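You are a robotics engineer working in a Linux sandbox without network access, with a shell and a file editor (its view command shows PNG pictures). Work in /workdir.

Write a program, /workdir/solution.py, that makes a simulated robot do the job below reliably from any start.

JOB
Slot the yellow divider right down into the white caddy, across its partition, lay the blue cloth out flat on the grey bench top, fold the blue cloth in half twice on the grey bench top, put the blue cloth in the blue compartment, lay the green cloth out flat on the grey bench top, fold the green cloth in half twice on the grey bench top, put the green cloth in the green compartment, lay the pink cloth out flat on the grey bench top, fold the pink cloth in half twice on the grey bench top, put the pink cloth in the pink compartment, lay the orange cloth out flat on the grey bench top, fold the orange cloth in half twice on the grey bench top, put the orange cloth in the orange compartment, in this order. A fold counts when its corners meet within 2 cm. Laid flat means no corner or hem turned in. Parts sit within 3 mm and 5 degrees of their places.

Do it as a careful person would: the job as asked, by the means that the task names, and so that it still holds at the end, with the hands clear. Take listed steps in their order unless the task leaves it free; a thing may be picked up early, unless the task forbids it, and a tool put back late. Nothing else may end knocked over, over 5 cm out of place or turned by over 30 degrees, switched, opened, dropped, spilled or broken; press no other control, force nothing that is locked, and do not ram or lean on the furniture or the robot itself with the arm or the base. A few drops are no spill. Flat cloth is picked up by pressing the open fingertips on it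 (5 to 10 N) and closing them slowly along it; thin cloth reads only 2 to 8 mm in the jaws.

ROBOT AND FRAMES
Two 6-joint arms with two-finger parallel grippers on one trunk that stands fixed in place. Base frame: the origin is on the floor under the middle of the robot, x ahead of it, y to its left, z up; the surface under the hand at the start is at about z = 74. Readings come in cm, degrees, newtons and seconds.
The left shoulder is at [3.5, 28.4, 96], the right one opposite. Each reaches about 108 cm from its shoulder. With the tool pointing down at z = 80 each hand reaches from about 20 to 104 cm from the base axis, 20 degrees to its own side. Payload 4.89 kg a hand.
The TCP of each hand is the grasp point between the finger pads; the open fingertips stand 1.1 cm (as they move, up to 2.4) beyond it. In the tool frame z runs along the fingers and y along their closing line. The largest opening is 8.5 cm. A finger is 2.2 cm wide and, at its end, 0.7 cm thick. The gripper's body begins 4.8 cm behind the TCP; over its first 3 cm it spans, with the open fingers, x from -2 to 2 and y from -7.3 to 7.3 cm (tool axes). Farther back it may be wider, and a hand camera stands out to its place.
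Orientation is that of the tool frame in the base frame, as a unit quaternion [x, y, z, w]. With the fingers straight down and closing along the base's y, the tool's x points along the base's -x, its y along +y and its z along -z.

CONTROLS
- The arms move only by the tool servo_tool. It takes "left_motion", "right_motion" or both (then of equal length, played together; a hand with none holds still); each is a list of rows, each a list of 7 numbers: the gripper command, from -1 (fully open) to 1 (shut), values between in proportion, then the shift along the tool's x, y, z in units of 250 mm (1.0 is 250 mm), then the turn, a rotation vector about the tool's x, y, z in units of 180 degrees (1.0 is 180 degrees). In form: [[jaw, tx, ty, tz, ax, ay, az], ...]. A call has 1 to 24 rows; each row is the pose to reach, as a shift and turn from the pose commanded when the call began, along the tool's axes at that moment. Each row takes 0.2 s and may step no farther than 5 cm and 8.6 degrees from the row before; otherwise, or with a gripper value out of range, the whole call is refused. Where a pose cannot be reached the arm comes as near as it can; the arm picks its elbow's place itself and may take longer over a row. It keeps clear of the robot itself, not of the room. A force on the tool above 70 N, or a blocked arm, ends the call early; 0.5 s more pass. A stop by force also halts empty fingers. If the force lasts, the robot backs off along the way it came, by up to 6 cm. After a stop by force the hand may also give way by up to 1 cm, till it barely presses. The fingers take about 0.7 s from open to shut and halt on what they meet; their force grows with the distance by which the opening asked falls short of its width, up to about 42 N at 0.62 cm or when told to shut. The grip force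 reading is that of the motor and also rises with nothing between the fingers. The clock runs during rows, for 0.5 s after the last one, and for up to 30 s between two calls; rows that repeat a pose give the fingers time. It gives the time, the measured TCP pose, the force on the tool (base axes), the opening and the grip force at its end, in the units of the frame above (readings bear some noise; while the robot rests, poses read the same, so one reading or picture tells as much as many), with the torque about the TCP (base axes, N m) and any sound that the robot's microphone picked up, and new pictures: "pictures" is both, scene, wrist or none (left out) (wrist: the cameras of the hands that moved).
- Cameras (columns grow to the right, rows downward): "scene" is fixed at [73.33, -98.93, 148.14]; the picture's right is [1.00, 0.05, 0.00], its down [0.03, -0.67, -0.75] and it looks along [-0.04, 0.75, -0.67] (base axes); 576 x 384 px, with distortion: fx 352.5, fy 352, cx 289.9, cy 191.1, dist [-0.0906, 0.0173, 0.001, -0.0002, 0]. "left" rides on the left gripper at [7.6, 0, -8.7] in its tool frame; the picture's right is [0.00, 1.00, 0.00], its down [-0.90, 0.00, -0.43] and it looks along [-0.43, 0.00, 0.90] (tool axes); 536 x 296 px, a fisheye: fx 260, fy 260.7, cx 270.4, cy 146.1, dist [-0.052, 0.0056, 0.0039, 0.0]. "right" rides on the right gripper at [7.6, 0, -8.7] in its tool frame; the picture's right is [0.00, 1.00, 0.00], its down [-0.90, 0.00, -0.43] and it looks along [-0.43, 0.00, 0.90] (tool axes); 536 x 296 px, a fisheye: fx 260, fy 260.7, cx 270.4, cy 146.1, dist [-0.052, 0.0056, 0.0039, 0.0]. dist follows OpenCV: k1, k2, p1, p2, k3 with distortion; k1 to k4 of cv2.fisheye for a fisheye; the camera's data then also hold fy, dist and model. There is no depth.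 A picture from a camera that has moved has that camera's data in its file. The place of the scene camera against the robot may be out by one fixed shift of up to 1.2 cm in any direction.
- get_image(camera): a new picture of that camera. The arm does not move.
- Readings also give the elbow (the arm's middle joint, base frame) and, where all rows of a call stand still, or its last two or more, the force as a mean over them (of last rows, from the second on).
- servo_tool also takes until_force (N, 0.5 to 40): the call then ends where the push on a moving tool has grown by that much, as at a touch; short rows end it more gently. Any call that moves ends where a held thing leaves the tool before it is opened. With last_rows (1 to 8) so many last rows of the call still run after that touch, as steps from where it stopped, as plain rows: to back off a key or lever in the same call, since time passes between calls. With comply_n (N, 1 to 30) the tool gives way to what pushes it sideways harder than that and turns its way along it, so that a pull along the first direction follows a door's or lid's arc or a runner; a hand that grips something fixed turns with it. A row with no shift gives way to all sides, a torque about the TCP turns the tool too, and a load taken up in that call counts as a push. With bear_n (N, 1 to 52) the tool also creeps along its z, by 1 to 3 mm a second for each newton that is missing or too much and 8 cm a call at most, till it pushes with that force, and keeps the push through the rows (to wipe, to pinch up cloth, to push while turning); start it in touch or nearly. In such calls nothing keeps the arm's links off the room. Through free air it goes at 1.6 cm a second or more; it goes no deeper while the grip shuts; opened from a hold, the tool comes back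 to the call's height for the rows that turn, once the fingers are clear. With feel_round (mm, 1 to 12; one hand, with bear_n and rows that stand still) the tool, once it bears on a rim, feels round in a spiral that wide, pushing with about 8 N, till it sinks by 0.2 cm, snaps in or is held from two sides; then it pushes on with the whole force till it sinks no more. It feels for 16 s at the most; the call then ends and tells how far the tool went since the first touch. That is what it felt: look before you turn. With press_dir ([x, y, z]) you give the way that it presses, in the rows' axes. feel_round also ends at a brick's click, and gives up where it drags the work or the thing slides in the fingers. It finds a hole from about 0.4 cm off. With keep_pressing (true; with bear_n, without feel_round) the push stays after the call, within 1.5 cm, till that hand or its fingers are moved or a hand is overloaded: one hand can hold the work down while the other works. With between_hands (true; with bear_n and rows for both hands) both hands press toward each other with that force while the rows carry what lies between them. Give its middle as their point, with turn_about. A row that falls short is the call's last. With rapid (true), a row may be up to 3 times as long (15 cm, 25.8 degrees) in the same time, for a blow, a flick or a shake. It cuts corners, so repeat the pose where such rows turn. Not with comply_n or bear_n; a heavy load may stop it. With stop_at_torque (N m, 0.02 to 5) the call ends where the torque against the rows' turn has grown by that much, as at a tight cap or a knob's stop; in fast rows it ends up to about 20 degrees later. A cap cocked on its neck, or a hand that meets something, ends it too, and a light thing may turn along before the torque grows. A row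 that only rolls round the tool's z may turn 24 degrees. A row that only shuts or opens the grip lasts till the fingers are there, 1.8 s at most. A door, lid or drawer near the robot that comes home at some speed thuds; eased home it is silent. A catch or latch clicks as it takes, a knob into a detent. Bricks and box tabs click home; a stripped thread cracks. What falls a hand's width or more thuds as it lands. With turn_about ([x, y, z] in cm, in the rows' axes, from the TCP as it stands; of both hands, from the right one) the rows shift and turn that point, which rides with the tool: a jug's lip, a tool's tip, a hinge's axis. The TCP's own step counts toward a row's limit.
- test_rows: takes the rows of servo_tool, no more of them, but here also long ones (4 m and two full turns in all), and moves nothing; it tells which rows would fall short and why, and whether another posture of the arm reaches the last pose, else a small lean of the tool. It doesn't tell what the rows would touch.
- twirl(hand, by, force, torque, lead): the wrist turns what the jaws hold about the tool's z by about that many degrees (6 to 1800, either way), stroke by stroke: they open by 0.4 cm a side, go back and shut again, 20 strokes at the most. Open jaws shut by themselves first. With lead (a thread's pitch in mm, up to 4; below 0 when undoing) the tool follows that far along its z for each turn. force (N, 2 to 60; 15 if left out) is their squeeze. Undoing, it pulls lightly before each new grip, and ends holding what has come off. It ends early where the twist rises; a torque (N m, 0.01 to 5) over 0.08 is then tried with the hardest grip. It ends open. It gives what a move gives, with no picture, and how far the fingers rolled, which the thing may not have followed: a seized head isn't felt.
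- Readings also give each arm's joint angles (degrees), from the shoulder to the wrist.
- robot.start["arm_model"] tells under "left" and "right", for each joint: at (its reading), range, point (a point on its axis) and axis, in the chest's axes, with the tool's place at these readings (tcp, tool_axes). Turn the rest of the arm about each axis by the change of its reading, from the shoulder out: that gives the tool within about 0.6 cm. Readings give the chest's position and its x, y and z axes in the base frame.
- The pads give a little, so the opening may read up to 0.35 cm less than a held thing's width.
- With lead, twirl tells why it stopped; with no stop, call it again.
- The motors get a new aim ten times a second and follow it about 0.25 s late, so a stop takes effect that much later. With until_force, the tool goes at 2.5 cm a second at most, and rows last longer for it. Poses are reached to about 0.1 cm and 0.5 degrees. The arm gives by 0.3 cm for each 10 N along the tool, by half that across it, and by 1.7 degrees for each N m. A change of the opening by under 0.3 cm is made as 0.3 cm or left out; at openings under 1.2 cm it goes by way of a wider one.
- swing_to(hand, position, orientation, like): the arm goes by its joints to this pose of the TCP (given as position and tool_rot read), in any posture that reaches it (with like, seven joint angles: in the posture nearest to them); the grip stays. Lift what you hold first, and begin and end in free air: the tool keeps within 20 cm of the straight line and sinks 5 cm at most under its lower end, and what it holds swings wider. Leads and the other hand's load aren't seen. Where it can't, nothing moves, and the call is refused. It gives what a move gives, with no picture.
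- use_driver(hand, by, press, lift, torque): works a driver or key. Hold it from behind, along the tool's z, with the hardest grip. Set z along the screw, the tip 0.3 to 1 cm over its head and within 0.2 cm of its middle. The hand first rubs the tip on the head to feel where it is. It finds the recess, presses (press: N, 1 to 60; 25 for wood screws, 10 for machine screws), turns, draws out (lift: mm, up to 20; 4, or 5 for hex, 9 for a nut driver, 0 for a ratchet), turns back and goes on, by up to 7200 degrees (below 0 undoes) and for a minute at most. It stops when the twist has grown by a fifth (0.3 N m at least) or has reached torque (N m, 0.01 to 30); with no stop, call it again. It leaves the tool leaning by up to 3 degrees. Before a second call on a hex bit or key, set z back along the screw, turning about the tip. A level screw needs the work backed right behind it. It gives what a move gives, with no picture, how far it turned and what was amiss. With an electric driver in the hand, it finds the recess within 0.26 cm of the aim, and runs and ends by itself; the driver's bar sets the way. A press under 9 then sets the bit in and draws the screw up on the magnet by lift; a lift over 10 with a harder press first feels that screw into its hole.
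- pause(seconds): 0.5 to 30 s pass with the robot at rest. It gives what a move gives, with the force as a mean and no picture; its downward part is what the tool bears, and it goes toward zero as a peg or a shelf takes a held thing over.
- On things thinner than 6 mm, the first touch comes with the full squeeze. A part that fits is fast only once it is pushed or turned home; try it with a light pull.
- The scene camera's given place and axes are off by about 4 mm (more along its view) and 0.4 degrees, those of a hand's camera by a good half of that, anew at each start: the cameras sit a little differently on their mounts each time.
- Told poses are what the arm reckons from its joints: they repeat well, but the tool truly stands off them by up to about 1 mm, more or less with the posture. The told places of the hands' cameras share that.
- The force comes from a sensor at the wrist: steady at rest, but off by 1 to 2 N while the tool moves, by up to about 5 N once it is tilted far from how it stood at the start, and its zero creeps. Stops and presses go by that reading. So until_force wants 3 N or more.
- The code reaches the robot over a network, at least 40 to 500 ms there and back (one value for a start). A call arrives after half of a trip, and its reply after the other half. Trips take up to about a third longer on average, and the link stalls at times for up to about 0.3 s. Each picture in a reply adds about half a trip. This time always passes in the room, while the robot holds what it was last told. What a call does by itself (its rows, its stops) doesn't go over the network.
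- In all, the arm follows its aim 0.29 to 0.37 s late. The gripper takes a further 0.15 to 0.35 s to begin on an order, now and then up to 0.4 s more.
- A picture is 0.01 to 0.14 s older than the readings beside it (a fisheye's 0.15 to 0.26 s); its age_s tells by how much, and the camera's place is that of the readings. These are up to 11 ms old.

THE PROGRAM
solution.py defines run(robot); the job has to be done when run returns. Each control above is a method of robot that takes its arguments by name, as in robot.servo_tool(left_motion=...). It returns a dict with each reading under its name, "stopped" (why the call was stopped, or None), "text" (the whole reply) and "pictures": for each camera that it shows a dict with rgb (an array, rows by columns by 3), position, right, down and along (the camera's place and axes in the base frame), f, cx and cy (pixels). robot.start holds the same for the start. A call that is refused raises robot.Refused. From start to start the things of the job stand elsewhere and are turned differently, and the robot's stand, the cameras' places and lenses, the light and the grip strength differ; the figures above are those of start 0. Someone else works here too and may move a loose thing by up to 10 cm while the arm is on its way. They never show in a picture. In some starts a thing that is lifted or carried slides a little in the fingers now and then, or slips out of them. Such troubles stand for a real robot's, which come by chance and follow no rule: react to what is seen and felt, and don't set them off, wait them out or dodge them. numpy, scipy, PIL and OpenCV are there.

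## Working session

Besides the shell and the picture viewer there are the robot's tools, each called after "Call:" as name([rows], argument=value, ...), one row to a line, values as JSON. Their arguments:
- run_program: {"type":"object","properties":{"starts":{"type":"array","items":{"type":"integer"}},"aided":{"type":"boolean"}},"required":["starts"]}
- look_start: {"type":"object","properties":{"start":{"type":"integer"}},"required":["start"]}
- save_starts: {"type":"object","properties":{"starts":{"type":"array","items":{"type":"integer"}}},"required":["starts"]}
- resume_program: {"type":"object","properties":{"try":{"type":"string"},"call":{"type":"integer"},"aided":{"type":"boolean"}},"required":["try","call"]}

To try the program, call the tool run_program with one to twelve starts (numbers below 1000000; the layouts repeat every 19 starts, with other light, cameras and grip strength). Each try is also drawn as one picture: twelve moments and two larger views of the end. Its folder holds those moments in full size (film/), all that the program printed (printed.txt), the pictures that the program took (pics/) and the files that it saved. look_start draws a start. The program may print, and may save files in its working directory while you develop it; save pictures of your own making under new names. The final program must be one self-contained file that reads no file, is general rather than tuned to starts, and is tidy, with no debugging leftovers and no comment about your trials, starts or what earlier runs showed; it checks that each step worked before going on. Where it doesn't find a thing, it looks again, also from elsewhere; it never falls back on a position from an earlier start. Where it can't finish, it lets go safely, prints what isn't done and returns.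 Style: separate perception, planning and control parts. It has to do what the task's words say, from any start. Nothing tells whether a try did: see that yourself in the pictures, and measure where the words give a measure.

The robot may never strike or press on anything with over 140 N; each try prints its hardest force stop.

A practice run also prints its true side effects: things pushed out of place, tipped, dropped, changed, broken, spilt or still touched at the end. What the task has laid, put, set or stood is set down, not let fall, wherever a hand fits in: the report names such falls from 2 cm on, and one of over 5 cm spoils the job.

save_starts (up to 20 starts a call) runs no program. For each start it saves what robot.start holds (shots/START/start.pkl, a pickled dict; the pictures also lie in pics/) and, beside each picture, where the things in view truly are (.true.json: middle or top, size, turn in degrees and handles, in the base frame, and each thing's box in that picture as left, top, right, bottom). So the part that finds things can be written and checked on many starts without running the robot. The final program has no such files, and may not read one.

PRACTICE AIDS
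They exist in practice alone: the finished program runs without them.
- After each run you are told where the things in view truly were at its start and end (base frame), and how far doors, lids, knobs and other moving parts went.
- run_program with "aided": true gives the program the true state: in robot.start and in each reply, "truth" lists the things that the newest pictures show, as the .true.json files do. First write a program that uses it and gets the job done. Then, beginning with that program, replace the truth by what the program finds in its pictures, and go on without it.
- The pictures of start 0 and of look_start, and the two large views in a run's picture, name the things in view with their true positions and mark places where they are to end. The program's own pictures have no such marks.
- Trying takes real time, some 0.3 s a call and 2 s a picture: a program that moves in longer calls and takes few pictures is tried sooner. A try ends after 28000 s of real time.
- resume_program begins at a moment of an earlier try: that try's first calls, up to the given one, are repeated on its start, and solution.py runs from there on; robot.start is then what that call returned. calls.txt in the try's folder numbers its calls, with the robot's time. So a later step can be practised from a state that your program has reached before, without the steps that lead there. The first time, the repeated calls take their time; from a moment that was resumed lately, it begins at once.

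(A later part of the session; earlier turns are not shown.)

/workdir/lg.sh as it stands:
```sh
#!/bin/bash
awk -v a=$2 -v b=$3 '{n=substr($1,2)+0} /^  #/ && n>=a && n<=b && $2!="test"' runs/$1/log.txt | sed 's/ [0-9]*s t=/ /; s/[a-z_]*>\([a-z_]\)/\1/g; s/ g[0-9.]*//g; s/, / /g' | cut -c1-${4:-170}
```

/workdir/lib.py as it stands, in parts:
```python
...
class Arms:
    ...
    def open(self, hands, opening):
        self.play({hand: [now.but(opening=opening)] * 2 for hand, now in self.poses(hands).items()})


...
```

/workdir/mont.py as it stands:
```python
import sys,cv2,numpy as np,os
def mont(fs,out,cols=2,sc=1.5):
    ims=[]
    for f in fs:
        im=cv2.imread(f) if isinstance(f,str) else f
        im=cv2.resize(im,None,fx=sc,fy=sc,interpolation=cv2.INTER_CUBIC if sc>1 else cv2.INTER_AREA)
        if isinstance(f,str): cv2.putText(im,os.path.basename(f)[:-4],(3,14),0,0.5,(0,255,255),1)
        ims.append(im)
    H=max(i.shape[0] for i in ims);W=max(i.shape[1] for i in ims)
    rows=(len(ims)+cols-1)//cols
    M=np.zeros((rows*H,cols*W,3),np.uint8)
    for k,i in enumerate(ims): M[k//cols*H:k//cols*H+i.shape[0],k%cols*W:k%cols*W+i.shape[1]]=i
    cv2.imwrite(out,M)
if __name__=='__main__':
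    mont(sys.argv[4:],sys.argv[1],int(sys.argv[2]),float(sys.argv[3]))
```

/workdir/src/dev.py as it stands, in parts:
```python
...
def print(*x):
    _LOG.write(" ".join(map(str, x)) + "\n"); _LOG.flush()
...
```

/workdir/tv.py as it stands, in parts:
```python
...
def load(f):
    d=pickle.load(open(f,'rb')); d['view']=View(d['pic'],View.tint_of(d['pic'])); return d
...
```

```bash
cd /workdir && python3 sheet.py 023 7 0.7 q; grep -n "def second_folds" -A22 old/src_before_rewrite/p4_clothplan.py; grep -n "def pinch" -A14 old/src_before_rewrite/p6_hands.py; cat tv.py; python3 -c "import mujoco" ; which gcc g++ cc; python3 -c "import numba"
```

```text
227:def second_folds(cloth, spot):
228-    """The ways to lift the doubled cloth by its short midline and lay it down doubled again."""
229-    free = CLOTH_SIDE / 2 - 2.6
230-    options = []
231-    for (line, swing), splay in itertools.product(midlines(cloth.frame, spot[2], P["inset2"]), (6, 9, 12, 16, 20)):
232-        if line.span < CLOTH_SIDE / 2 and splay >= P["splay2"]:
233-            line = replace(line, splay=splay)
234-            track = line.moved(spot, -swing, free + 0.7 - CLOTH_SIDE / 4)
235-            cost = 5 * splay + abs(swing) + 5 * line.sense * np.sign(spot[0] - 48)
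236-            options.append((cost, Laying(line.at(0, 0.3, 0, P["w2"]), track, free, 6, P["tilt2"], 0.9)))
237-    return in_order(options)
238-
239-
240-def clamping(track):
241-    """The stages in which a hand takes a folded cloth by its crease, one finger sliding under it."""
242-    return [track.at(along, height, 30, opening) for along, height, opening in (
243-        (3, 0.4, 4), (2, 0.4, 4), (0.7, 0.4, 4), (0.3, 0.3, 3), (0, 0.2, 2), (0, 0.4, 1.4), *[(0, 0.8, 0)] * 3)]
244-
245-
246-def stowings(fold, goal, reach):
247-    """The ways to take a folded cloth from where a fold left it, and lay it down about a goal."""
248-    options = []
249-    for hand, quarter, side in itertools.product(HANDS, (90, -90), (0, 90, 180, 270)):
32:    def pinch(self, poses, press=7.0):
33-        """Presses the open fingertips on cloth, shuts them along it and lifts a little."""
34-        self.travel(*({hand: pose.raised(height) for hand, pose in poses.items()} for height in (0.9, 0.4, 0.18)))
35-        self.arms.shut(poses, rows=int(1.4 * max(pose.opening for pose in poses.values()) + 0.6), bear_n=press)
36-        self.arms.move(self.lifts(poses, 0.25, 0.3, 0.35, 0.5, 3))
37-
38-    def lay(self, plan, opening=2.4):
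39-        """Lays the hanging cloth down and lets go of it."""
40-        self.check_hold(plan.grips)
41-        self.arms.follow(plan.descent(), step=2.7)
42-        self.arms.open(plan.grips, opening)
43-        self.arms.follow([plan.retreat(opening)], step=2)
44-
45-    def fold(self, plan, press=7):
46-        self.pinch(plan.grips, press)
import sys,pickle,glob,numpy as np,cv2
from lib import *
from mont import mont
def load(f):
    d=pickle.load(open(f,'rb')); d['view']=View(d['pic'],View.tint_of(d['pic'])); return d
def draw(top,sc=1):
    im=np.clip(top.rgb[::-1,::-1,::-1]*190,0,255).astype(np.uint8).copy()
    im=cv2.resize(im,None,fx=sc,fy=sc,interpolation=cv2.INTER_CUBIC); n=top.rgb.shape[0]
    px=lambda p:(int((n-1-(p[1]-top.origin[1])/top.cell)*sc),int((n-1-(p[0]-top.origin[0])/top.cell)*sc))
    return im,px
def tile(f,cl,half=20,cell=0.125,z=74.5):
    d=load(f); t=d['truth'][cl+' cloth']
    top=TopView(d['view'],z,t['centre'],half,cell); im,px=draw(top)
    for k,c in enumerate(t['own_corners']):
        cv2.circle(im,px(c),3,(0,255,255),1); cv2.putText(im,f"{k}:{c[2]-74:.1f}",px(c),0,0.4,(0,255,255),1)
    cv2.putText(im,f[5:-4],(2,10),0,0.4,(255,255,255),1)
    return im
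CAD=lambda t: rectangle(t['white cloth caddy']['centre'],0,35,35) if 'white cloth caddy' in t else None
def ctile(f,cl,half=16,cell=0.12,d=None,label=None):
    d=d or load(f); t=d['truth'][cl+' cloth']
    c=find_cloth(d['view'],cl,74.15,t['centre'],CAD(d['truth']))
    top=TopView(d['view'],74.15,c.middle if c else t['centre'],half,cell); im,px=draw(top)
    for k,p in enumerate(t['own_corners']):
        cv2.circle(im,px(p),4,(0,255,255) if p[2]<74.9 else (255,255,0),1)
    if c:
        for p in c.outline[::3]: cv2.circle(im,px(p),0,(0,0,0),1)
        for k in c.corners():
            if k.promise>0.03:
                for w in (k.ahead,k.behind): cv2.line(im,px(k.tip),px(k.tip+2.5*w),(0,0,255),1)
                cv2.putText(im,f"{k.promise*100:.0f}",px(k.tip),0,0.45,(0,0,200),1)
    cv2.putText(im,label or f[5:-4]+('' if c and c.whole else ' CUT'),(2,10),0,0.4,(0,0,0),1)
    return imwhich: no gcc in (/usr/local/sbin:/usr/local/bin:/usr/sbin:/usr/bin:/sbin:/bin)
which: no g++ in (/usr/local/sbin:/usr/local/bin:/usr/sbin:/usr/bin:/sbin:/bin)
which: no cc in (/usr/local/sbin:/usr/local/bin:/usr/sbin:/usr/bin:/sbin:/bin)
Traceback (most recent call last):
  File "<string>", line 1, in <module>
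    import numba
ModuleNotFoundError: No module named 'numba'
```

View /workdir/v/a.png

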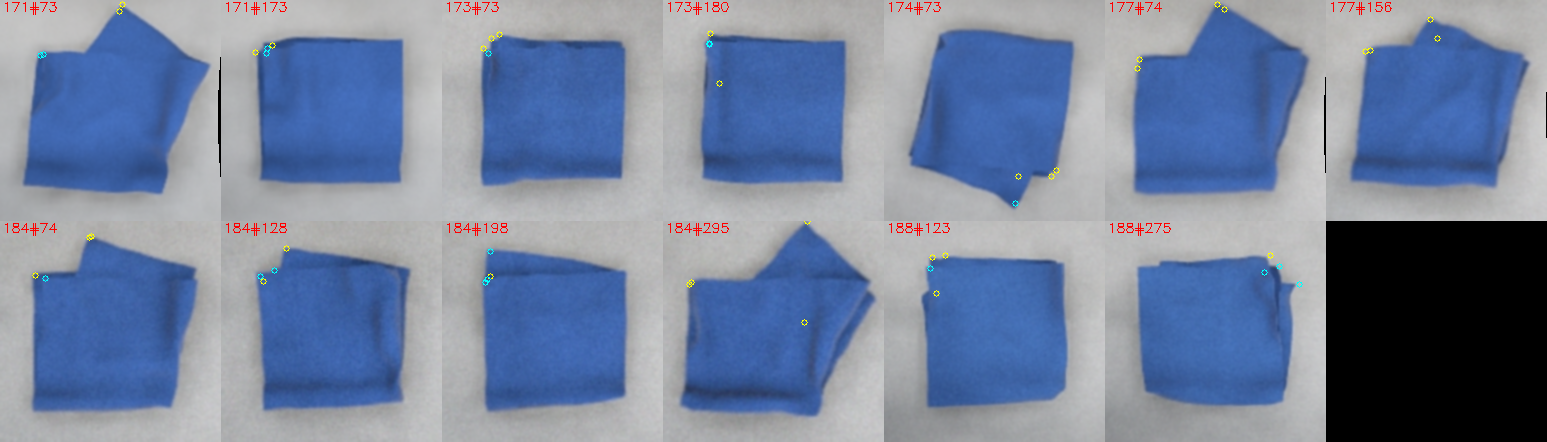

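```bash
cd /workdir && python3 -c "import mujoco; print(mujoco.__version__)"; grep -n "^P = \|^P=" -A4 old/src_before_rewrite/*.py | head; for d in runs/014_* runs/015_*; do echo $d; grep -v "^  #" $d/log.txt | grep -i "fold2\|F2\|second" | head -5 | cut -c1-200; done; free -g | head -2
```

```text
3.10.0
old/src_before_rewrite/p4_clothplan.py:29:P = dict(drag1=4.2, w2=5.3, inset2=1.9, splay2=0, press2=7, tilt2=0, tries=6)
old/src_before_rewrite/p4_clothplan.py-30-IN_JAWS = 1.7  # how much of a pinched cloth is drawn up between the fingers
old/src_before_rewrite/p4_clothplan.py-31-HEM = 2.3  # how far from its edge a cloth is pinched
old/src_before_rewrite/p4_clothplan.py-32-
old/src_before_rewrite/p4_clothplan.py-33-
runs/014_start117
runs/014_start119
runs/014_start120
runs/014_start121
runs/014_start122
runs/014_start123
runs/015_start133
runs/015_start134
runs/015_start135
runs/015_start137
runs/015_start144
runs/015_start146
               total        used        free      shared  buff/cache   available
Mem:               3           0           3           0           0           3
```

```bash
cd /workdir && for d in runs/014_* runs/015_* runs/01[6-9]_* runs/02[01]_*; do echo "== $d"; grep -v "^  #" $d/log.txt | grep -A3 -E "^SEE [0-9]+ [a-z]+ 0.4 " | grep -v "^--" | cut -c1-210; done | sed 's/, / /g' | head -120
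```

```text
== runs/014_start117
== runs/014_start119
SEE 61 blue 0.4 | t146 [25.5 12.3 25.8 12.7] 0.9 | T [25.5 2.3 25.6 2.8 25.9 25.4] [0.3 0.1 0.1 0.1] 0.51 top1.2
PLAN 61 [('l' 60.1 10.9 -119.3 6.0) ('r' 55.8 3.4 60.7 6.0)] | 2 [5.3 1.9 0 7 0] way180 tilt0 splay6 tests1 0.0s
W [0.52 1.0]
SEE 71 blue 0.7 | t174 [12.7 12.1 13.8 12.8] 1.3 | T [1.6 2.4 1.7 3.6 3.9 2.6] [0.1 0.3 0.4 0.4] 0.27 top2.6
== runs/014_start120
SEE 56 blue 0.4 | t138 [25.6 11.8 25.2 13. ] 0.5 | T [25.2 4.7 25.1 0.3 25.4 24.9] [0.2 0.1 0.1 0.1] 0.51 top1.7
PLAN 56 [('l' 57.5 14.9 -58.9 6.0) ('r' 61.9 7.5 121.1 6.0)] | 2 [5.3 1.9 0 7 0] way-180 tilt0 splay6 tests1 0.0s
W [0.44 0.4]
SEE 67 blue 0.7 | t170 [13.  13.  12.7 12.7] 0.6 | T [1.9 1.5 1.3 0.3 1.5 1.6] [0.9 0.9 0.3 0.8] 0.26 top1.8
== runs/014_start121
SEE 54 blue 0.4 | t154 [25.6 12.6 25.3 12.7] 0.3 | T [25.3 0.3 25.4 0.4 25.5 25.1] [0.7 0.3 0.1 0.1] 0.52 top0.8
PLAN 54 [('l' 60.9 7.7 -59.3 16.0) ('r' 65.4 0.1 120.7 16.0)] | 2 [5.3 1.9 16 7 0] way-180 tilt0 splay16 tests1 0.0s
W [0.48 0.52]
SEE 64 blue 0.7 | t186 [12.8 12.9 12.9 12.4] 0.2 | T [1.2 0.7 0.4 0.2 0.5 1.1] [1.  0.2 0.2 0.7] 0.25 top2.0
== runs/014_start122
== runs/014_start123
== runs/015_start133
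SEE 56 blue 0.4 | t142 [25.5 12.5 25.5 12.7] 0.4 | T [25.5 0.3 25.2 0.4 25.7 25.0] [0.1 1.  1.8 0.3] 0.51 top1.8
PLAN 56 [('l' 58.7 14.7 -44.4 9.0) ('r' 65.0 8.5 135.6 9.0)] | 2 way-180 t0 s9 d6 
W [0.49 0.41]
SEE 70 blue 0.7 | t176 [12.5 12.6 12.9 12.6] 0.4 | T [0.8 0.6 1.4 0.8 1.3 0.8] [0.1 0.1 0.1 0.4] 0.26 top1.8
SEE 185 pink 0.4 | t508 [25.8 12.6 25.5 12.6] 0.4 | T [25.5 0.5 24.9 0.7 25.6 24.8] [0.1 0.5 1.2 1.5] 0.5 top2.4
PLAN 185 [('l' 65.8 0.1 -120.3 6.0) ('r' 61.4 -7.5 59.7 6.0)] | 2 way180 t0 s6 d6 
W [0.43 0.43]
SEE 198 pink 0.7 | t541 [12.7 13.4 14.8 12.6] 0.7 | T [0.2 3.6 1.9 1.5 3.4 1.7] [3.1 1.6 0.3 2.8] 0.27 top3.6
== runs/015_start134
SEE 75 blue 0.4 | t212 [25.6 12.4 25.8 12.7] 1.0 | T [25.2 0.8 25.2 0.4 25.5 24.9] [0.1 1.6 1.  0.1] 0.51 top1.6
PLAN 75 [('l' 59.0 17.0 -60.6 6.0) ('r' 63.3 9.4 119.4 6.0)] | 2 way-180 t0 s6 d6 
W [0.45 0.31]
SEE 88 blue 0.7 | t248 [12.6 12.5 13.4 12.9] 0.7 | T [1.9 3.0 1.1 0.3 1.2 1.9] [0.2 0.1 0.1 0.2] 0.26 top2.6
SEE 249 orange 0.4 | t746 [25.6 12.7 25.3 12.6] 0.6 | T [24.2 1.8 25.7 0.2 25.9 23.9] [0.7 1.9 0.2 0.4] 0.5 top1.9
PLAN 249 [('l' 61.9 7.5 -75.4 6.0) ('r' 64.2 -1.1 104.6 6.0)] | 2 way-180 t0 s6 d6 
W [0.39 0.31]
SEE 262 orange 0.7 | t780 [12.8 12.9 15.  12.4] 1.8 | T [1.3 3.2 2.7 1.3 4.0 0.9] [0.2 1.7 0.5 0.1] 0.28 top2.7
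== runs/015_start135
SEE 56 blue 0.4 | t132 [26.6 12.8 25.5 12.6] 1.6 | T [25.7 1.1 25.2 2.1 26.8 24.1] [0.1 0.7 0.9 0.6] 0.52 top1.4
PLAN 56 [('l' 56.0 10.7 -63.0 6.0) ('r' 60.0 2.8 117.0 6.0)] | 2 way-180 t0 s6 d6 
W [0.37 0.31]
SEE 69 blue 0.7 | t165 [12.  14.3 15.8 12. ] 3.3 | T [4.5 0.7 1.5 3.4 4.9 1.1] [0.1 0.7 0.4 1.4] 0.28 top2.6
SEE 218 orange 0.4 | t545 [25.7 12.6 25.6 12.7] 0.5 | T [25.3 0.8 25.3 0.5 25.8 24.8] [0.6 0.7 0.1 0.2] 0.52 top1.1
PLAN 218 [('l' 67.0 -1.8 -119.0 16.0) ('r' 62.8 -9.5 61.0 16.0)] | 2 way180 t0 s16 d6 
W [0.44 0.37]
SEE 231 orange 0.7 | t577 [12.5 12.8 13.3 12.9] 0.7 | T [1.9 0.5 1.0 3.1 2.4 1.5] [0.4 1.  0.2 0.5] 0.27 top2.7
== runs/015_start137
SEE 64 blue 0.4 | t156 [25.2 12.7 25.5 12.7] 0.3 | T [25.5 0.8 25.0 0.5 25.4 25.1] [0.1 1.  1.3 1. ] 0.51 top1.3
PLAN 64 [('l' 51.0 10.5 -59.2 6.0) ('r' 55.5 2.9 120.8 6.0)] | 2 way180 t0 s6 d6 
W [0.44 0.28]
SEE 77 blue 0.7 | t186 [12.7 12.4 12.8 12.5] 0.7 | T [0.8 0.9 1.6 0.1 1.6 0.7] [0.1 0.1 0.1 0.9] 0.26 top2.3
== runs/015_start144
SEE 57 blue 0.4 | t143 [26.4 12.8 25.6 12.6] 1.2 | T [25.5 1.1 24.9 1.8 26.4 24.2] [0.1 1.6 2.2 1.3] 0.51 top2.2
PLAN 57 [('l' 60.8 6.8 -61.3 6.0) ('r' 65.1 -1.1 118.7 6.0)] | 2 way180 t0 s6 d6 
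W [0.84 0.4]
SEE 70 blue 0.7 | t174 [12.6 13.2 13.5 12.5] 1.3 | T [1.5 1.7 0.2 1.9 1.8 1.9] [0.8 0.1 0.2 2.6] 0.26 top2.6
SEE 202 pink 0.4 | t537 [26.3 12.4 25.9 13.9] 1.3 | T [0.9 25.0 3.5 25.5 24.2 26.3] [0.3 0.6 0.4 0.6] 0.53 top1.8
PLAN 202 [('l' 61.2 -1.9 -106.2 16.0) ('r' 58.6 -10.9 73.8 16.0)] | 2 way-180 t0 s16 d6 
W [0.36 0.32]
SEE 215 pink 0.7 | t566 [12.9 13.4 15.2 12.5] 2.2 | T [0.7 3.8 3.5 2.0 4.4 2.1] [0.7 1.1 0.1 0.1] 0.27 top2.3
SEE 254 orange 0.4 | t664 [25.7 12.6 25.2 12.8] 0.6 | T [24.9 0.4 24.1 2.1 24.9 24.2] [0.1 1.  1.5 3.1] 0.5 top3.1
PLAN 254 [('l' 63.6 -2.9 -120.2 6.0) ('r' 59.1 -10.6 59.8 6.0)] | 2 way180 t0 s6 d6 
W [1.0 0.4]
SEE 267 orange 0.7 | t694 [13.  12.6 12.6 12.6] 0.3 | T [0.6 0.2 1.6 1.7 0.4 1.8] [2.3 2.7 3.4 1.5] 0.26 top3.4
== runs/015_start146
SEE 53 blue 0.4 | t138 [25.6 12.8 25.5 12.5] 0.2 | T [25.5 0.6 25.2 0.6 25.8 25.0] [0.1 0.7 1.  1. ] 0.51 top1.2
PLAN 53 [('l' 62.5 6.7 -74.0 6.0) ('r' 64.9 -1.8 106.0 6.0)] | 2 way-180 t0 s6 d6 
W [0.55 0.53]
SEE 66 blue 0.7 | t167 [12.9 12.7 12.8 12.5] 0.2 | T [1.1 0.8 1.0 0.5 1.5 0.6] [0.6 0.1 0.1 1.1] 0.27 top1.9
== runs/016_start134
== runs/017_start133
== runs/018_start134
SEE 3 blue 0.4 | t214 [25.5 12.4 25.7 12.7] 0.9 | T [25.2 0.8 25.2 0.4 25.5 24.9] [0.1 1.6 1.  0.1] 0.51 top1.6
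PLAN 3 [('l' 58.8 17.2 -60.7 6.0) ('r' 63.1 9.5 119.3 6.0)] | 2 way-180 t0 s6 d6 
W [0.45 0.84]
VAR FILM 9 [[5.0 10.7 -2.9] [-11.0 0.7 -1.9] [-11.3 -0.1 -2.4] [4.9 10.3 -2.9]]
== runs/019_start134
SEE 3 blue 0.4 | t214 [25.5 12.4 25.7 12.7] 0.9 | T [25.2 0.8 25.2 0.4 25.5 24.9] [0.1 1.6 1.  0.1] 0.51 top1.6
PLAN 3 [('l' 58.8 17.4 -60.8 6.0) ('r' 63.2 9.4 119.2 6.0)] | 2 way-180 t0 s6 d6 
VAR FILM 8 [[8.5 9.1 -0.7] [-11.9 -2.9 0.6] [-11.9 -3.6 0.0] [8.4 8.7 -0.7]] [(6.13 0.0) (0.53 7.0)]
VAR FILM 11 [[6.7 9.6 -0.3] [-11.4 -0.7 0.4] [-11.7 -2.2 0.2] [6.7 9.2 -0.3]] [(0.84 16.7) (0.48 7.0)]
== runs/020_start134
SEE 3 blue 0.4 | t214 [25.5 12.4 25.7 12.7] 0.9 | T [25.2 0.8 25.2 0.4 25.5 24.9] [0.1 1.6 1.  0.1] 0.51 top1.6
PLAN 3 [('l' 58.9 17.1 -60.8 9.0) ('r' 63.1 9.6 119.2 9.0)] | 2 way-180 t42 s9 d6 
W [0.48 0.36]
VAR FILM 9 [[5.6 9.6 -2.9] [-9.8 1.0 -2.0] [-10.2 -0.3 -2.4] [5.5 9.3 -2.9]] [(0.48 32.7) (0.36 32.5)]
== runs/021_start134
SEE 3 blue 0.4 | t214 [25.5 12.4 25.7 12.7] 0.9 | T [25.2 0.8 25.2 0.4 25.5 24.9] [0.1 1.6 1.  0.1] 0.51 top1.6
PLAN 3 [('l' 58.8 17.4 -60.8 6.0) ('r' 63.2 9.4 119.2 6.0)] | 2 way-180 t0 s6 d6 
VAR FILM 8 [[5.0 10.3 -0.2] [-11.9 -0.6 1.0] [-12.0 -1.0 0.4] [5.4 10.0 -0.2]] [(0.92 32.8) (0.36 32.8)]
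VAR FILM 12 [[0.3 4.6 -10.2] [-1.8 3.5 -11.4] [-3.9 -1.6 -12.5] [0.5 1.9 -12.3]] [(0.87 32.9) (0.31 32.6)]
```

```bash
cd /workdir && ./lg.sh 023_start177 64 74 220; ./lg.sh 023_start173 63 73 220; grep -E "^PLAN (64|63) " runs/023_start177/log.txt runs/023_start173/log.txt; cat src/e13.py; ls runs/021_start134 runs/020_start134| head -40
```

```text
  #64 lllook right
  #66 168.4 tfollow | l [57.43 14.1 76.46] F[0.6 0.0 1.4] w5.23 | r [61.82 6.37 76.46] F[-0.6 0.0 0.2] w5.33
  #67 172.1 fpshut | l [57.42 14.08 76.76] F[-0.23 -0.2 7.6] w1.01 | r [61.87 6.38 76.77] F[-0.66 -0.85 8.12] w1.03
  #68 173.8 fpinch | l [57.41 14.11 79.42] F[-0.2 -0.5 0.0] w1.01 | r [61.77 6.38 79.44] F[-0.5 -0.1 -0.9] w0.96
  #69 176.7 fffollow | l [75.23 15.98 89.31] F[-0.1 -0.8 0.2] w0.89 | r [75.21 7.05 89.25] F[-0.5 0.5 -0.5] w0.96
  #70 179.9 flfollow | l [54.87 16.05 77.18] F[0.6 -2.0 1.4] w0.89 | r [54.98 7.06 77.21] F[0.2 1.6 1.1] w1.01
  #71 181.6 fflopen | l [54.86 16.05 77.18] F[0.25 -0.62 0.66] w2.4 | r [54.96 7.05 77.12] F[-0.37 -0.07 0.31] w2.35
  #72 182.8 fflay | l [54.54 15.95 80.67] F[0.4 1.6 0.2] w2.4 | r [54.5 7.07 80.67] F[-0.5 -1.8 -0.3] w2.4
  #73 186.1 llook_from | l [46.16 50.08 103.99] F[-0.33 0.25 0.95] w8.52 | r [59.43 16.84 93.73] F[-0.1 -0.31 0.64] w8.47
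  #74 lllook right
  #63 lllook right
  #65 173.8 tfollow | l [55.85 10.65 76.46] F[0.5 0.3 0.3] w5.19 | r [60.15 2.92 76.48] F[-0.1 -0.3 0.2] w5.37
  #66 180.4 fpshut | l [55.89 10.63 76.73] F[0.98 -0.22 7.51] w0.35 | r [60.18 2.97 76.71] F[-0.42 -0.32 7.45] w0.32
  #67 182.2 fpinch | l [55.84 10.64 79.35] F[1.6 -2.0 -0.9] w0.35 | r [60.11 2.95 79.3] F[-1.2 1.8 0.0] w0.32
  #68 185.2 fffollow | l [73.2 11.43 89.19] F[0.8 -3.3 -0.6] w0.35 | r [73.22 2.57 89.28] F[-0.5 2.0 -0.1] w0.32
  #69 188.4 flfollow | l [53.13 11.5 77.45] F[2.5 -3.7 6.4] w0.35 | r [52.95 2.62 77.31] F[-0.8 2.4 1.6] w0.32
  #70 191.5 fflopen | l [53.23 11.33 77.59] F[0.97 -0.78 -0.46] w2.44 | r [52.87 2.44 77.17] F[-0.05 0.14 0.1] w2.41
  #71 192.7 fflay | l [52.22 11.78 80.2] F[0.8 -0.3 -0.7] w2.44 | r [52.55 2.57 80.71] F[-0.4 -0.6 -0.6] w2.41
  #72 196.1 llook_from | l [46.19 50.11 103.82] F[0.46 0.1 -0.07] w8.47 | r [57.53 12.24 93.62] F[-0.13 -0.51 0.5] w8.53
  #73 lllook right
runs/023_start177/log.txt:PLAN 64 [('l', 57.5, 13.9, -60.7, 6.0), ('r', 61.6, 6.6, 119.3, 6.0)] | 2 way-180   
runs/023_start173/log.txt:PLAN 63 [('l', 55.9, 10.4, -60.0, 6.0), ('r', 60.2, 3.1, 120.0, 6.0)] | 2 way-180   
def run(robot):
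    job = resumed(robot); colour = "blue"; A = job.arms; H = job.hands
    c = np.array(TRUTH["blue cloth"]["centre"])
    cloth = job.see_cloth(colour, 42, 0.4, c[:2]); spot = work_spot(job.bench, colour, job.reach)
    P.update(inset2=1.7, w2=5.5, tilt2=0)
    plan = replace(job.choose(second_folds(cloth, spot)), free=10.4, height=0.6, drag=8); way = plan.track.way
    def film(hs=HANDS): [A.look(h) for h in hs]; print("VAR FILM", _N[0], (np.array(TRUTH["blue cloth"]["own_corners"]) - np.mean([p.tips for p in A.poses(hs).values()], 0)).round(1).tolist(), [(A.width(h), A.reply[h + "_grip_force"]) for h in hs])
    by = plan.grips["left"].yaw - plan.track.yaws["left"]
    line = plan.track.moved(at_height(np.mean([p.tips for p in plan.grips.values()], 0), job.z), by, -0.7)
    H.travel(*(line.at(0, h, 0, 5.5) for h in (1.2, 0.7, 0.45)))
    A.move([line.at((5.5 - w) / 2, 0.45, 0, w) for w in (5.5, 5.5, 5, 4.4, 3.8, 3.2, 2.6, 2, 1.4)] + [line.at(2.5, 0.45, 0, 0)] * 2, bear_n=6); film()
    A.move(H.lifts(HANDS, 0.25, 0.3, 0.35, 0.5, 3))
    A.follow(plan.ascent(job.reach), step=2.7); film()
    A.follow(plan.descent(), step=2.7); film()
    A.open(HANDS, 2.4); A.follow([plan.retreat(2.4)], step=2); film()
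    cloth = job.see_cloth(colour, 30, 0.7, spot[:2])
    t = Track(plan.track.origin, way, {"right": plan.track.yaws["right"]}); r = ["right"]
    H.travel(*(t.at(-0.6 + 2.4, h, 5, 4.8) for h in (1.5, 0.6, 0.2)))
    A.move([t.at(-0.6 + w / 2, 0.2, 5, w) for w in (4.8, 4.8, 4.8, 4.2, 3.6, 3, 2.5, 2, 1.4)], bear_n=5); film(r)
    A.play({"right": [t.at(-0.3, 0.2, 5, 0)["right"]] * 3}); film(r)
    p = Laying(t.at(0, 0), t, 10.3, 6, 0, 0.7)
    A.follow([t.at(-4, p.free), p.hanging()], step=2.7); film(r)
    H.lay(p)
    job.see_cloth(colour, 30, 0.7, spot[:2])
runs/020_start134:
calls.txt
film
film.png
log.txt
pics
printed.txt
solution.py
v0001.pkl
v0003.pkl
v0008.pkl
v0009.pkl
v0011.pkl
v0012.pkl
v0014.pkl
v0015.pkl
v0018.pkl
v0019.pkl
v0021.pkl
v0024.pkl
v0026.pkl
v0028.pkl
v0033.pkl

runs/021_start134:
calls.txt
film
film.png
log.txt
pics
printed.txt
solution.py
v0001.pkl
v0003.pkl
v0007.pkl
v0008.pkl
v0011.pkl
v0012.pkl
v0014.pkl
v0015.pkl
```

```bash
cd /workdir && cat > zj.py <<'E'
import sys
from tv import *
T=[]
for a in sys.argv[2:]:
    r,ns=a.split(':')
    for n in ns.split(','):
        d=pickle.load(open(f'runs/{r}/v{int(n):04d}.pkl','rb')); im=d['pic']['rgb'][60:296,150:390,::-1].astype(np.float32)
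        im=np.clip((im/255)**0.7*290,0,255).astype(np.uint8)
        im=cv2.resize(im,None,fx=1.6,fy=1.6,interpolation=cv2.INTER_CUBIC); cv2.putText(im,f"{r[:3]}_{r[9:]}#{n}{d['cam'][0]}",(2,12),0,0.5,(0,0,255),1); T.append(im)
mont(T,'v/a.png',int(sys.argv[1]),1)
E
ls runs/019_start134 runs/018_start134 | tr '\n' ' '; python3 zj.py 4 019_start134:7,8,10,11 021_start134:7,8,11,12 018_start134:8,9 020_start134:8,9
```

```text
runs/018_start134: calls.txt film film.png log.txt pics printed.txt solution.py v0001.pkl v0003.pkl v0008.pkl v0009.pkl v0011.pkl v0012.pkl v0014.pkl v0015.pkl v0017.pkl v0018.pkl v0020.pkl v0021.pkl v0023.pkl v0024.pkl v0027.pkl v0028.pkl v0030.pkl  runs/019_start134: calls.txt film film.png log.txt pics printed.txt solution.py v0001.pkl v0003.pkl v0007.pkl v0008.pkl v0010.pkl v0011.pkl v0013.pkl v0014.pkl v0016.pkl v0017.pkl v0019.pkl v0020.pkl v0023.pkl v0024.pkl v0026.pkl v0029.pkl v0031.pkl v0033.pkl v0035.pkl v0040.pkl 
```

View /workdir/v/a.png

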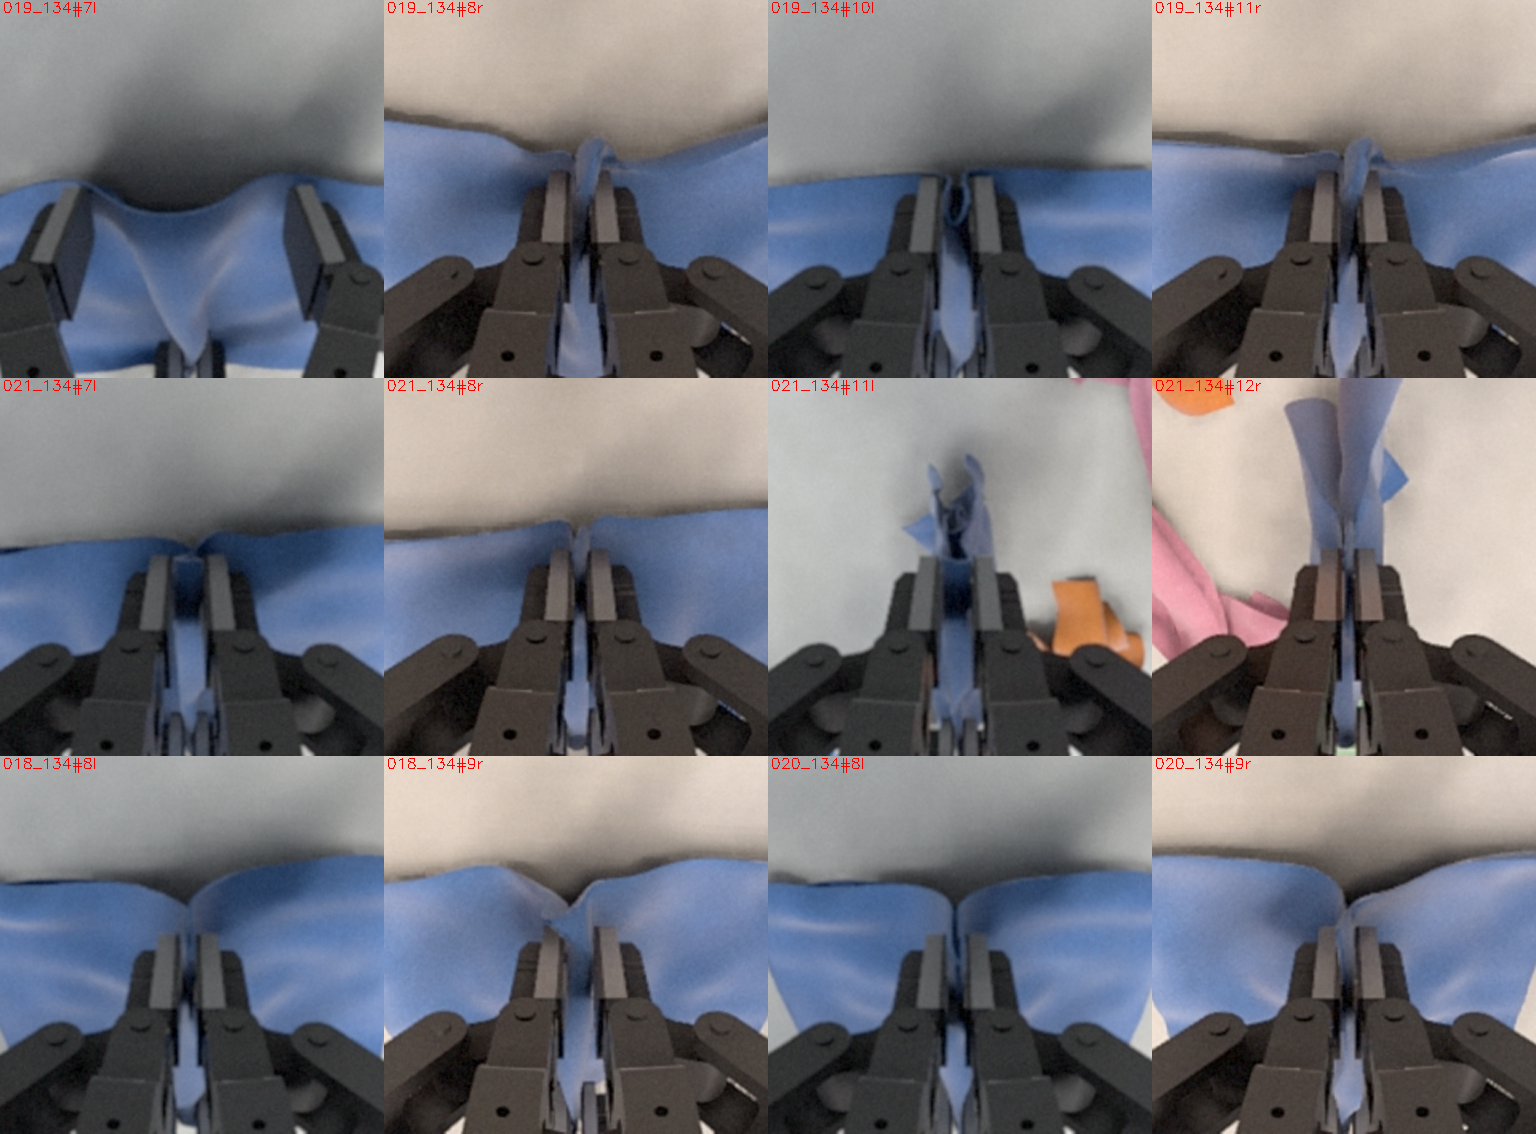

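```bash
cd /workdir && cat t8.py; python3 t8.py 2>&1 | tail -40
```

```text
import sys,ast
from tv import *
for run in sys.argv[1:]:
  for d in sorted(glob.glob(f'runs/{run}_*')):
    L=open(d+'/log.txt').read().split('\n'); way=None; W=''
    for l in L:
        if l.startswith('PLAN'): way=float(l.split('way')[1].split()[0]); pl=l; grips=ast.literal_eval(l.split(' ',2)[2].split('|')[0])
        if l.startswith('W '): W=l
        if l.startswith('SEE'):
            _,n,cl,th=l.split()[:4]; th=float(th)
            if th<.3: continue
            x=load(f'{d}/v{int(n):04d}.pkl'); t=x['truth'].get(cl+' cloth'); c=np.array(t['own_corners']); m=np.array(t['centre'])
            if th==0.4:
                u=direction(way); q=np.c_[(c[:,:2]-m[:2])@u,(c[:,:2]-m[:2])@leftward(u),c[:,2]-74]
                print(d[-3:],cl,'F1',W,' '.join(f'({a:.1f} {b:.1f} {z:.1f})' for a,b,z in q)); c1=c
            elif th==0.7:
                u=direction(way); q=np.c_[(c[:,:2]-m[:2])@u,(c[:,:2]-m[:2])@leftward(u),c[:,2]-74]
                g=np.array([p[1:3] for p in grips]); e=unit(g[0]-g[1]); 
                print('        F2',W,' '.join(f'({a:.1f} {b:.1f} {z:.1f})' for a,b,z in q),' len from pinch',abs(cross(e,c1[:,:2]-g.mean(0))).round(1),'open side', 'L' if (c1[:,:2].mean(0)-g.mean(0))@e>0 else 'R')
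            else: print('        ST',' '.join(f'({a:.1f} {b:.1f} {z:.1f})' for a,b,z in c-[m[0],m[1],74]))
```

```bash
cd /workdir && sed -i "s/if l.startswith('PLAN'): way/if l.startswith('PLAN') and 'way' in l: way/" t8.py && python3 t8.py 014 015 023 2>&1 | grep -v "  ST" | grep -B1 F2 | grep -v "^--"; python3 sheet.py 015 7 0.7 q
```

```text
119 blue F1 W [0.23, 0.23] (-6.3 -13.0 0.3) (-5.5 12.5 0.1) (-3.2 12.8 0.1) (-3.5 -12.8 0.1)
        F2 W [0.52, 1.0] (-4.9 -6.4 0.1) (-6.0 -5.3 0.3) (-7.1 -3.2 0.4) (-5.4 -2.8 0.4)  len from pinch [13.1 12.4 12.7 12.9] open side L
120 blue F1 W [0.23, 0.23] (-6.2 -12.8 0.2) (-5.8 12.4 0.1) (-1.1 12.1 0.1) (-6.0 -12.6 0.1)
        F2 W [0.44, 0.4] (-6.4 6.5 0.9) (-4.8 5.5 0.9) (-6.2 5.0 0.3) (-6.2 6.3 0.8)  len from pinch [12.6 12.5 12.2 12.4] open side R
121 blue F1 W [0.24, 0.24] (-6.3 -12.7 0.7) (-5.9 12.5 0.3) (-6.1 12.8 0.1) (-6.0 -12.6 0.1)
        F2 W [0.48, 0.52] (-6.4 6.2 1.0) (-5.2 6.1 0.2) (-5.9 6.0 0.2) (-6.3 6.0 0.7)  len from pinch [12.7 12.6 12.9 12.5] open side R
133 blue F1 W [0.27, 0.24] (-5.9 13.0 0.1) (-5.5 -12.4 1.0) (-5.7 -12.7 1.8) (-6.1 12.6 0.3)
        F2 W [0.49, 0.41] (-6.4 -6.2 0.1) (-5.7 -5.9 0.1) (-5.1 -6.1 0.1) (-6.3 -5.4 0.4)  len from pinch [12.9 12.6 12.8 12.5] open side L
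133 pink F1 W [0.27, 0.24] (-6.1 12.9 0.1) (-5.2 -12.6 0.5) (-5.7 -12.7 1.2) (-5.8 12.2 1.5)
        F2 W [0.43, 0.43] (-7.3 -4.5 3.1) (-7.4 -4.3 1.6) (-4.5 -6.4 0.3) (-6.0 -5.3 2.8)  len from pinch [13.  12.5 12.6 12.3] open side L
134 blue F1 W [0.2, 0.25] (-5.9 12.9 0.1) (-6.0 -12.4 1.6) (-5.2 -12.7 1.0) (-5.6 12.6 0.1)
        F2 W [0.45, 0.31] (-6.6 -5.5 0.2) (-4.8 -6.0 0.1) (-7.4 -4.6 0.1) (-6.5 -5.2 0.2)  len from pinch [12.8 12.4 12.7 12.5] open side L
134 orange F1 W [0.25, 0.2] (-6.0 -12.9 0.7) (-5.0 11.3 1.9) (-5.4 13.0 0.2) (-6.1 -12.7 0.4)
        F2 W [0.39, 0.31] (-4.7 -6.4 0.2) (-5.1 -5.2 1.7) (-8.2 -4.4 0.5) (-5.8 -5.7 0.1)  len from pinch [12.8 11.4 13.2 12.5] open side L
135 blue F1 W [0.2, 0.2] (-4.3 13.8 0.1) (-6.4 -11.8 0.7) (-6.5 -12.9 0.9) (-5.7 12.3 0.6)
        F2 W [0.37, 0.31] (-8.6 -3.2 0.1) (-5.1 -6.0 0.7) (-5.2 -6.7 0.4) (-6.1 -5.5 1.4)  len from pinch [13.4 12.2 13.3 11.9] open side L
135 orange F1 W [0.2, 0.2] (-5.9 -13.0 0.6) (-6.1 12.3 0.7) (-5.4 12.8 0.1) (-6.0 -12.5 0.2)
        F2 W [0.44, 0.37] (-4.6 -6.7 0.4) (-6.4 -6.0 1.0) (-6.7 -5.6 0.2) (-6.9 -4.6 0.5)  len from pinch [12.7 12.6 13.1 12.2] open side L
137 blue F1 W [0.2, 0.2] (-5.9 12.9 0.1) (-5.2 -12.7 1.0) (-6.0 -12.6 1.3) (-6.1 12.4 1.0)
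        F2 W [0.44, 0.28] (-6.3 -6.1 0.1) (-5.5 -6.1 0.1) (-4.8 -6.7 0.1) (-6.2 -6.0 0.9)  len from pinch [12.8 12.7 12.6 12.4] open side L
144 blue F1 W [0.24, 0.2] (-5.0 13.6 0.1) (-4.9 -11.9 1.6) (-5.7 -12.7 2.2) (-6.1 12.2 1.3)
        F2 W [0.84, 0.4] (-7.3 -4.8 0.8) (-6.0 -4.1 0.1) (-5.8 -5.8 0.2) (-5.8 -6.0 2.6)  len from pinch [13.2 12.3 13.2 11.7] open side L
144 pink F1 W [0.2, 0.2] (-5.9 -12.1 0.3) (-6.3 -13.0 0.6) (-7.5 12.0 0.4) (-4.2 13.3 0.6)
        F2 W [0.36, 0.32] (-6.8 5.0 0.7) (-6.6 5.7 1.1) (-3.5 7.9 0.1) (-4.8 4.6 0.1)  len from pinch [12.1 13.  12.  13.3] open side R
144 orange F1 W [0.2, 0.2] (-3.8 -12.5 0.1) (-5.3 12.4 1.0) (-5.8 12.4 1.5) (-5.8 -11.8 3.1)
        F2 W [1.0, 0.4] (-6.2 -5.4 2.3) (-5.9 -4.9 2.7) (-5.9 -5.1 3.4) (-4.6 -6.1 1.5)  len from pinch [12.5 12.4 12.3 11.8] open side L
146 blue F1 W [0.25, 0.25] (-6.1 12.9 0.1) (-5.5 -12.6 0.7) (-6.1 -12.9 1.0) (-6.3 12.4 1.0)
        F2 W [0.55, 0.53] (-6.7 -6.1 0.6) (-5.7 -5.6 0.1) (-5.2 -6.2 0.1) (-6.2 -5.9 1.1)  len from pinch [13.1 12.4 12.7 12.5] open side L
171 blue F1 W [0.23, 0.21] (-6.0 12.9 0.3) (-5.4 -12.5 1.0) (-5.7 -12.9 1.1) (-6.2 12.0 1.1)
        F2 W [0.81, 0.75] (-9.7 0.6 0.1) (-9.1 0.3 0.1) (-5.1 -6.9 1.0) (-5.2 -6.6 0.9)  len from pinch [12.6 12.9 13.3 11.6] open side L
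171 blue F1 W [0.21, 0.21] (-5.5 12.7 0.4) (-6.1 12.6 0.4) (-5.9 -12.6 1.5) (-5.6 -12.3 0.5)
        F2 W [0.36, 0.36] (-5.7 -5.7 2.2) (-5.2 -5.8 2.6) (-5.3 -6.8 0.1) (-6.0 -5.3 0.3)  len from pinch [12.1 11.9 13.3 12.9] open side L
173 blue F1 W [0.2, 0.2] (-5.8 13.1 0.1) (-5.5 -12.5 0.7) (-5.7 -12.7 1.1) (-6.2 12.1 0.7)
        F2 W [0.35, 0.32] (-6.9 -4.8 0.6) (-6.5 -5.5 0.2) (-5.6 -6.3 0.1) (-5.2 -5.8 1.2)  len from pinch [12.7 12.9 13.1 11.7] open side L
173 blue F1 W [0.2, 0.2] (-5.5 -13.0 0.1) (-5.7 12.4 0.7) (-5.5 12.8 0.9) (-5.0 -11.6 1.7)
        F2 W [0.35, 0.81] (-6.9 -5.6 0.7) (-6.0 -5.7 1.7) (-5.9 -5.7 1.8) (-2.4 -4.8 0.1)  len from pinch [13.4 12.  12.4 12. ] open side L
174 blue F1 W [0.26, 0.19] (-5.8 13.1 0.3) (-5.6 -12.4 0.8) (-6.3 -12.5 1.0) (-6.0 12.6 0.4)
        F2 W [0.32, 0.93] (-8.6 -2.0 1.9) (-6.2 -2.3 0.1) (-6.2 -5.3 0.2) (-5.6 -5.8 0.6)  len from pinch [12.7 12.9 13.  12.1] open side R
177 blue F1 W [0.24, 0.24] (-5.9 12.9 0.1) (-5.6 -12.6 1.0) (-5.8 -12.4 1.4) (-6.0 12.2 0.4)
        F2 W [1.01, 0.96] (-9.8 -0.3 0.2) (-9.3 0.3 0.1) (-4.8 -7.4 0.1) (-4.0 -7.6 0.2)  len from pinch [12.3 13.2 13.  11.6] open side L
177 blue F1 W [0.24, 0.29] (-5.0 12.9 0.3) (-5.5 -12.4 0.8) (-6.1 -12.5 1.7) (-6.2 12.5 0.1)
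        F2 W [1.01, 0.89] (-8.4 -1.1 0.4) (-6.7 -0.4 0.1) (-5.5 -7.0 0.1) (-5.6 -6.5 0.2)  len from pinch [12.4 13.  13.1 11.9] open side L
184 blue F1 W [0.25, 0.19] (-5.9 12.9 0.1) (-5.4 -12.6 1.0) (-5.9 -12.6 1.1) (-6.2 12.2 0.8)
        F2 W [0.93, 0.78] (-8.7 -2.2 0.2) (-8.6 -2.4 0.1) (-5.2 -7.3 0.7) (-4.9 -6.4 1.0)  len from pinch [12.4 13.1 13.2 11.7] open side L
184 blue F1 W [0.19, 0.19] (-6.1 12.8 0.7) (-5.0 12.7 0.5) (-5.9 -12.6 0.3) (-6.4 -12.1 0.4)
        F2 W [0.37, 0.28] (-5.3 -6.9 1.5) (-5.8 -5.6 1.0) (-7.8 -4.5 0.4) (-4.8 -6.6 0.5)  len from pinch [12.  12.  13.4 12.8] open side L
184 blue F1 W [0.19, 0.19] (-5.8 -13.0 0.1) (-4.2 -13.1 0.7) (-6.4 12.0 0.5) (-5.9 12.4 0.6)
        F2 W [0.37, 0.28] (-7.7 -5.7 1.0) (-5.4 -5.7 0.4) (-4.9 -6.1 1.2) (-5.2 -5.9 1.2)  len from pinch [13.4 13.5 11.6 12. ] open side L
184 blue F1 W [0.19, 0.19] (-5.4 13.0 0.9) (-5.8 -12.5 0.1) (-5.9 -12.9 0.2) (-6.3 12.5 0.8)
        F2 W [0.84, 0.78] (-10.2 2.6 0.5) (-1.1 2.3 0.1) (-4.5 -8.2 0.2) (-4.7 -8.0 0.3)  len from pinch [12.4 13.1 13.5 11.9] open side L
188 blue F1 W [0.23, 0.23] (-6.0 12.7 1.5) (-5.1 -12.0 2.4) (-5.8 -12.8 0.1) (-5.8 12.6 0.4)
        F2 W [0.43, 0.89] (-5.6 -6.1 1.5) (-3.3 -5.5 0.1) (-6.6 -5.9 0.7) (-6.8 -4.7 0.2)  len from pinch [12.2 12.5 13.3 12.1] open side L
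188 blue F1 W [0.23, 0.23] (-5.9 12.4 1.4) (-5.0 -12.2 1.6) (-6.0 -12.7 0.1) (-5.3 12.6 0.1)
        F2 W [0.89, 0.4] (-4.4 7.2 1.0) (-5.5 4.1 2.4) (-7.0 4.6 0.1) (-6.0 5.4 1.2)  len from pinch [12.8 11.8 12.3 13. ] open side R
```

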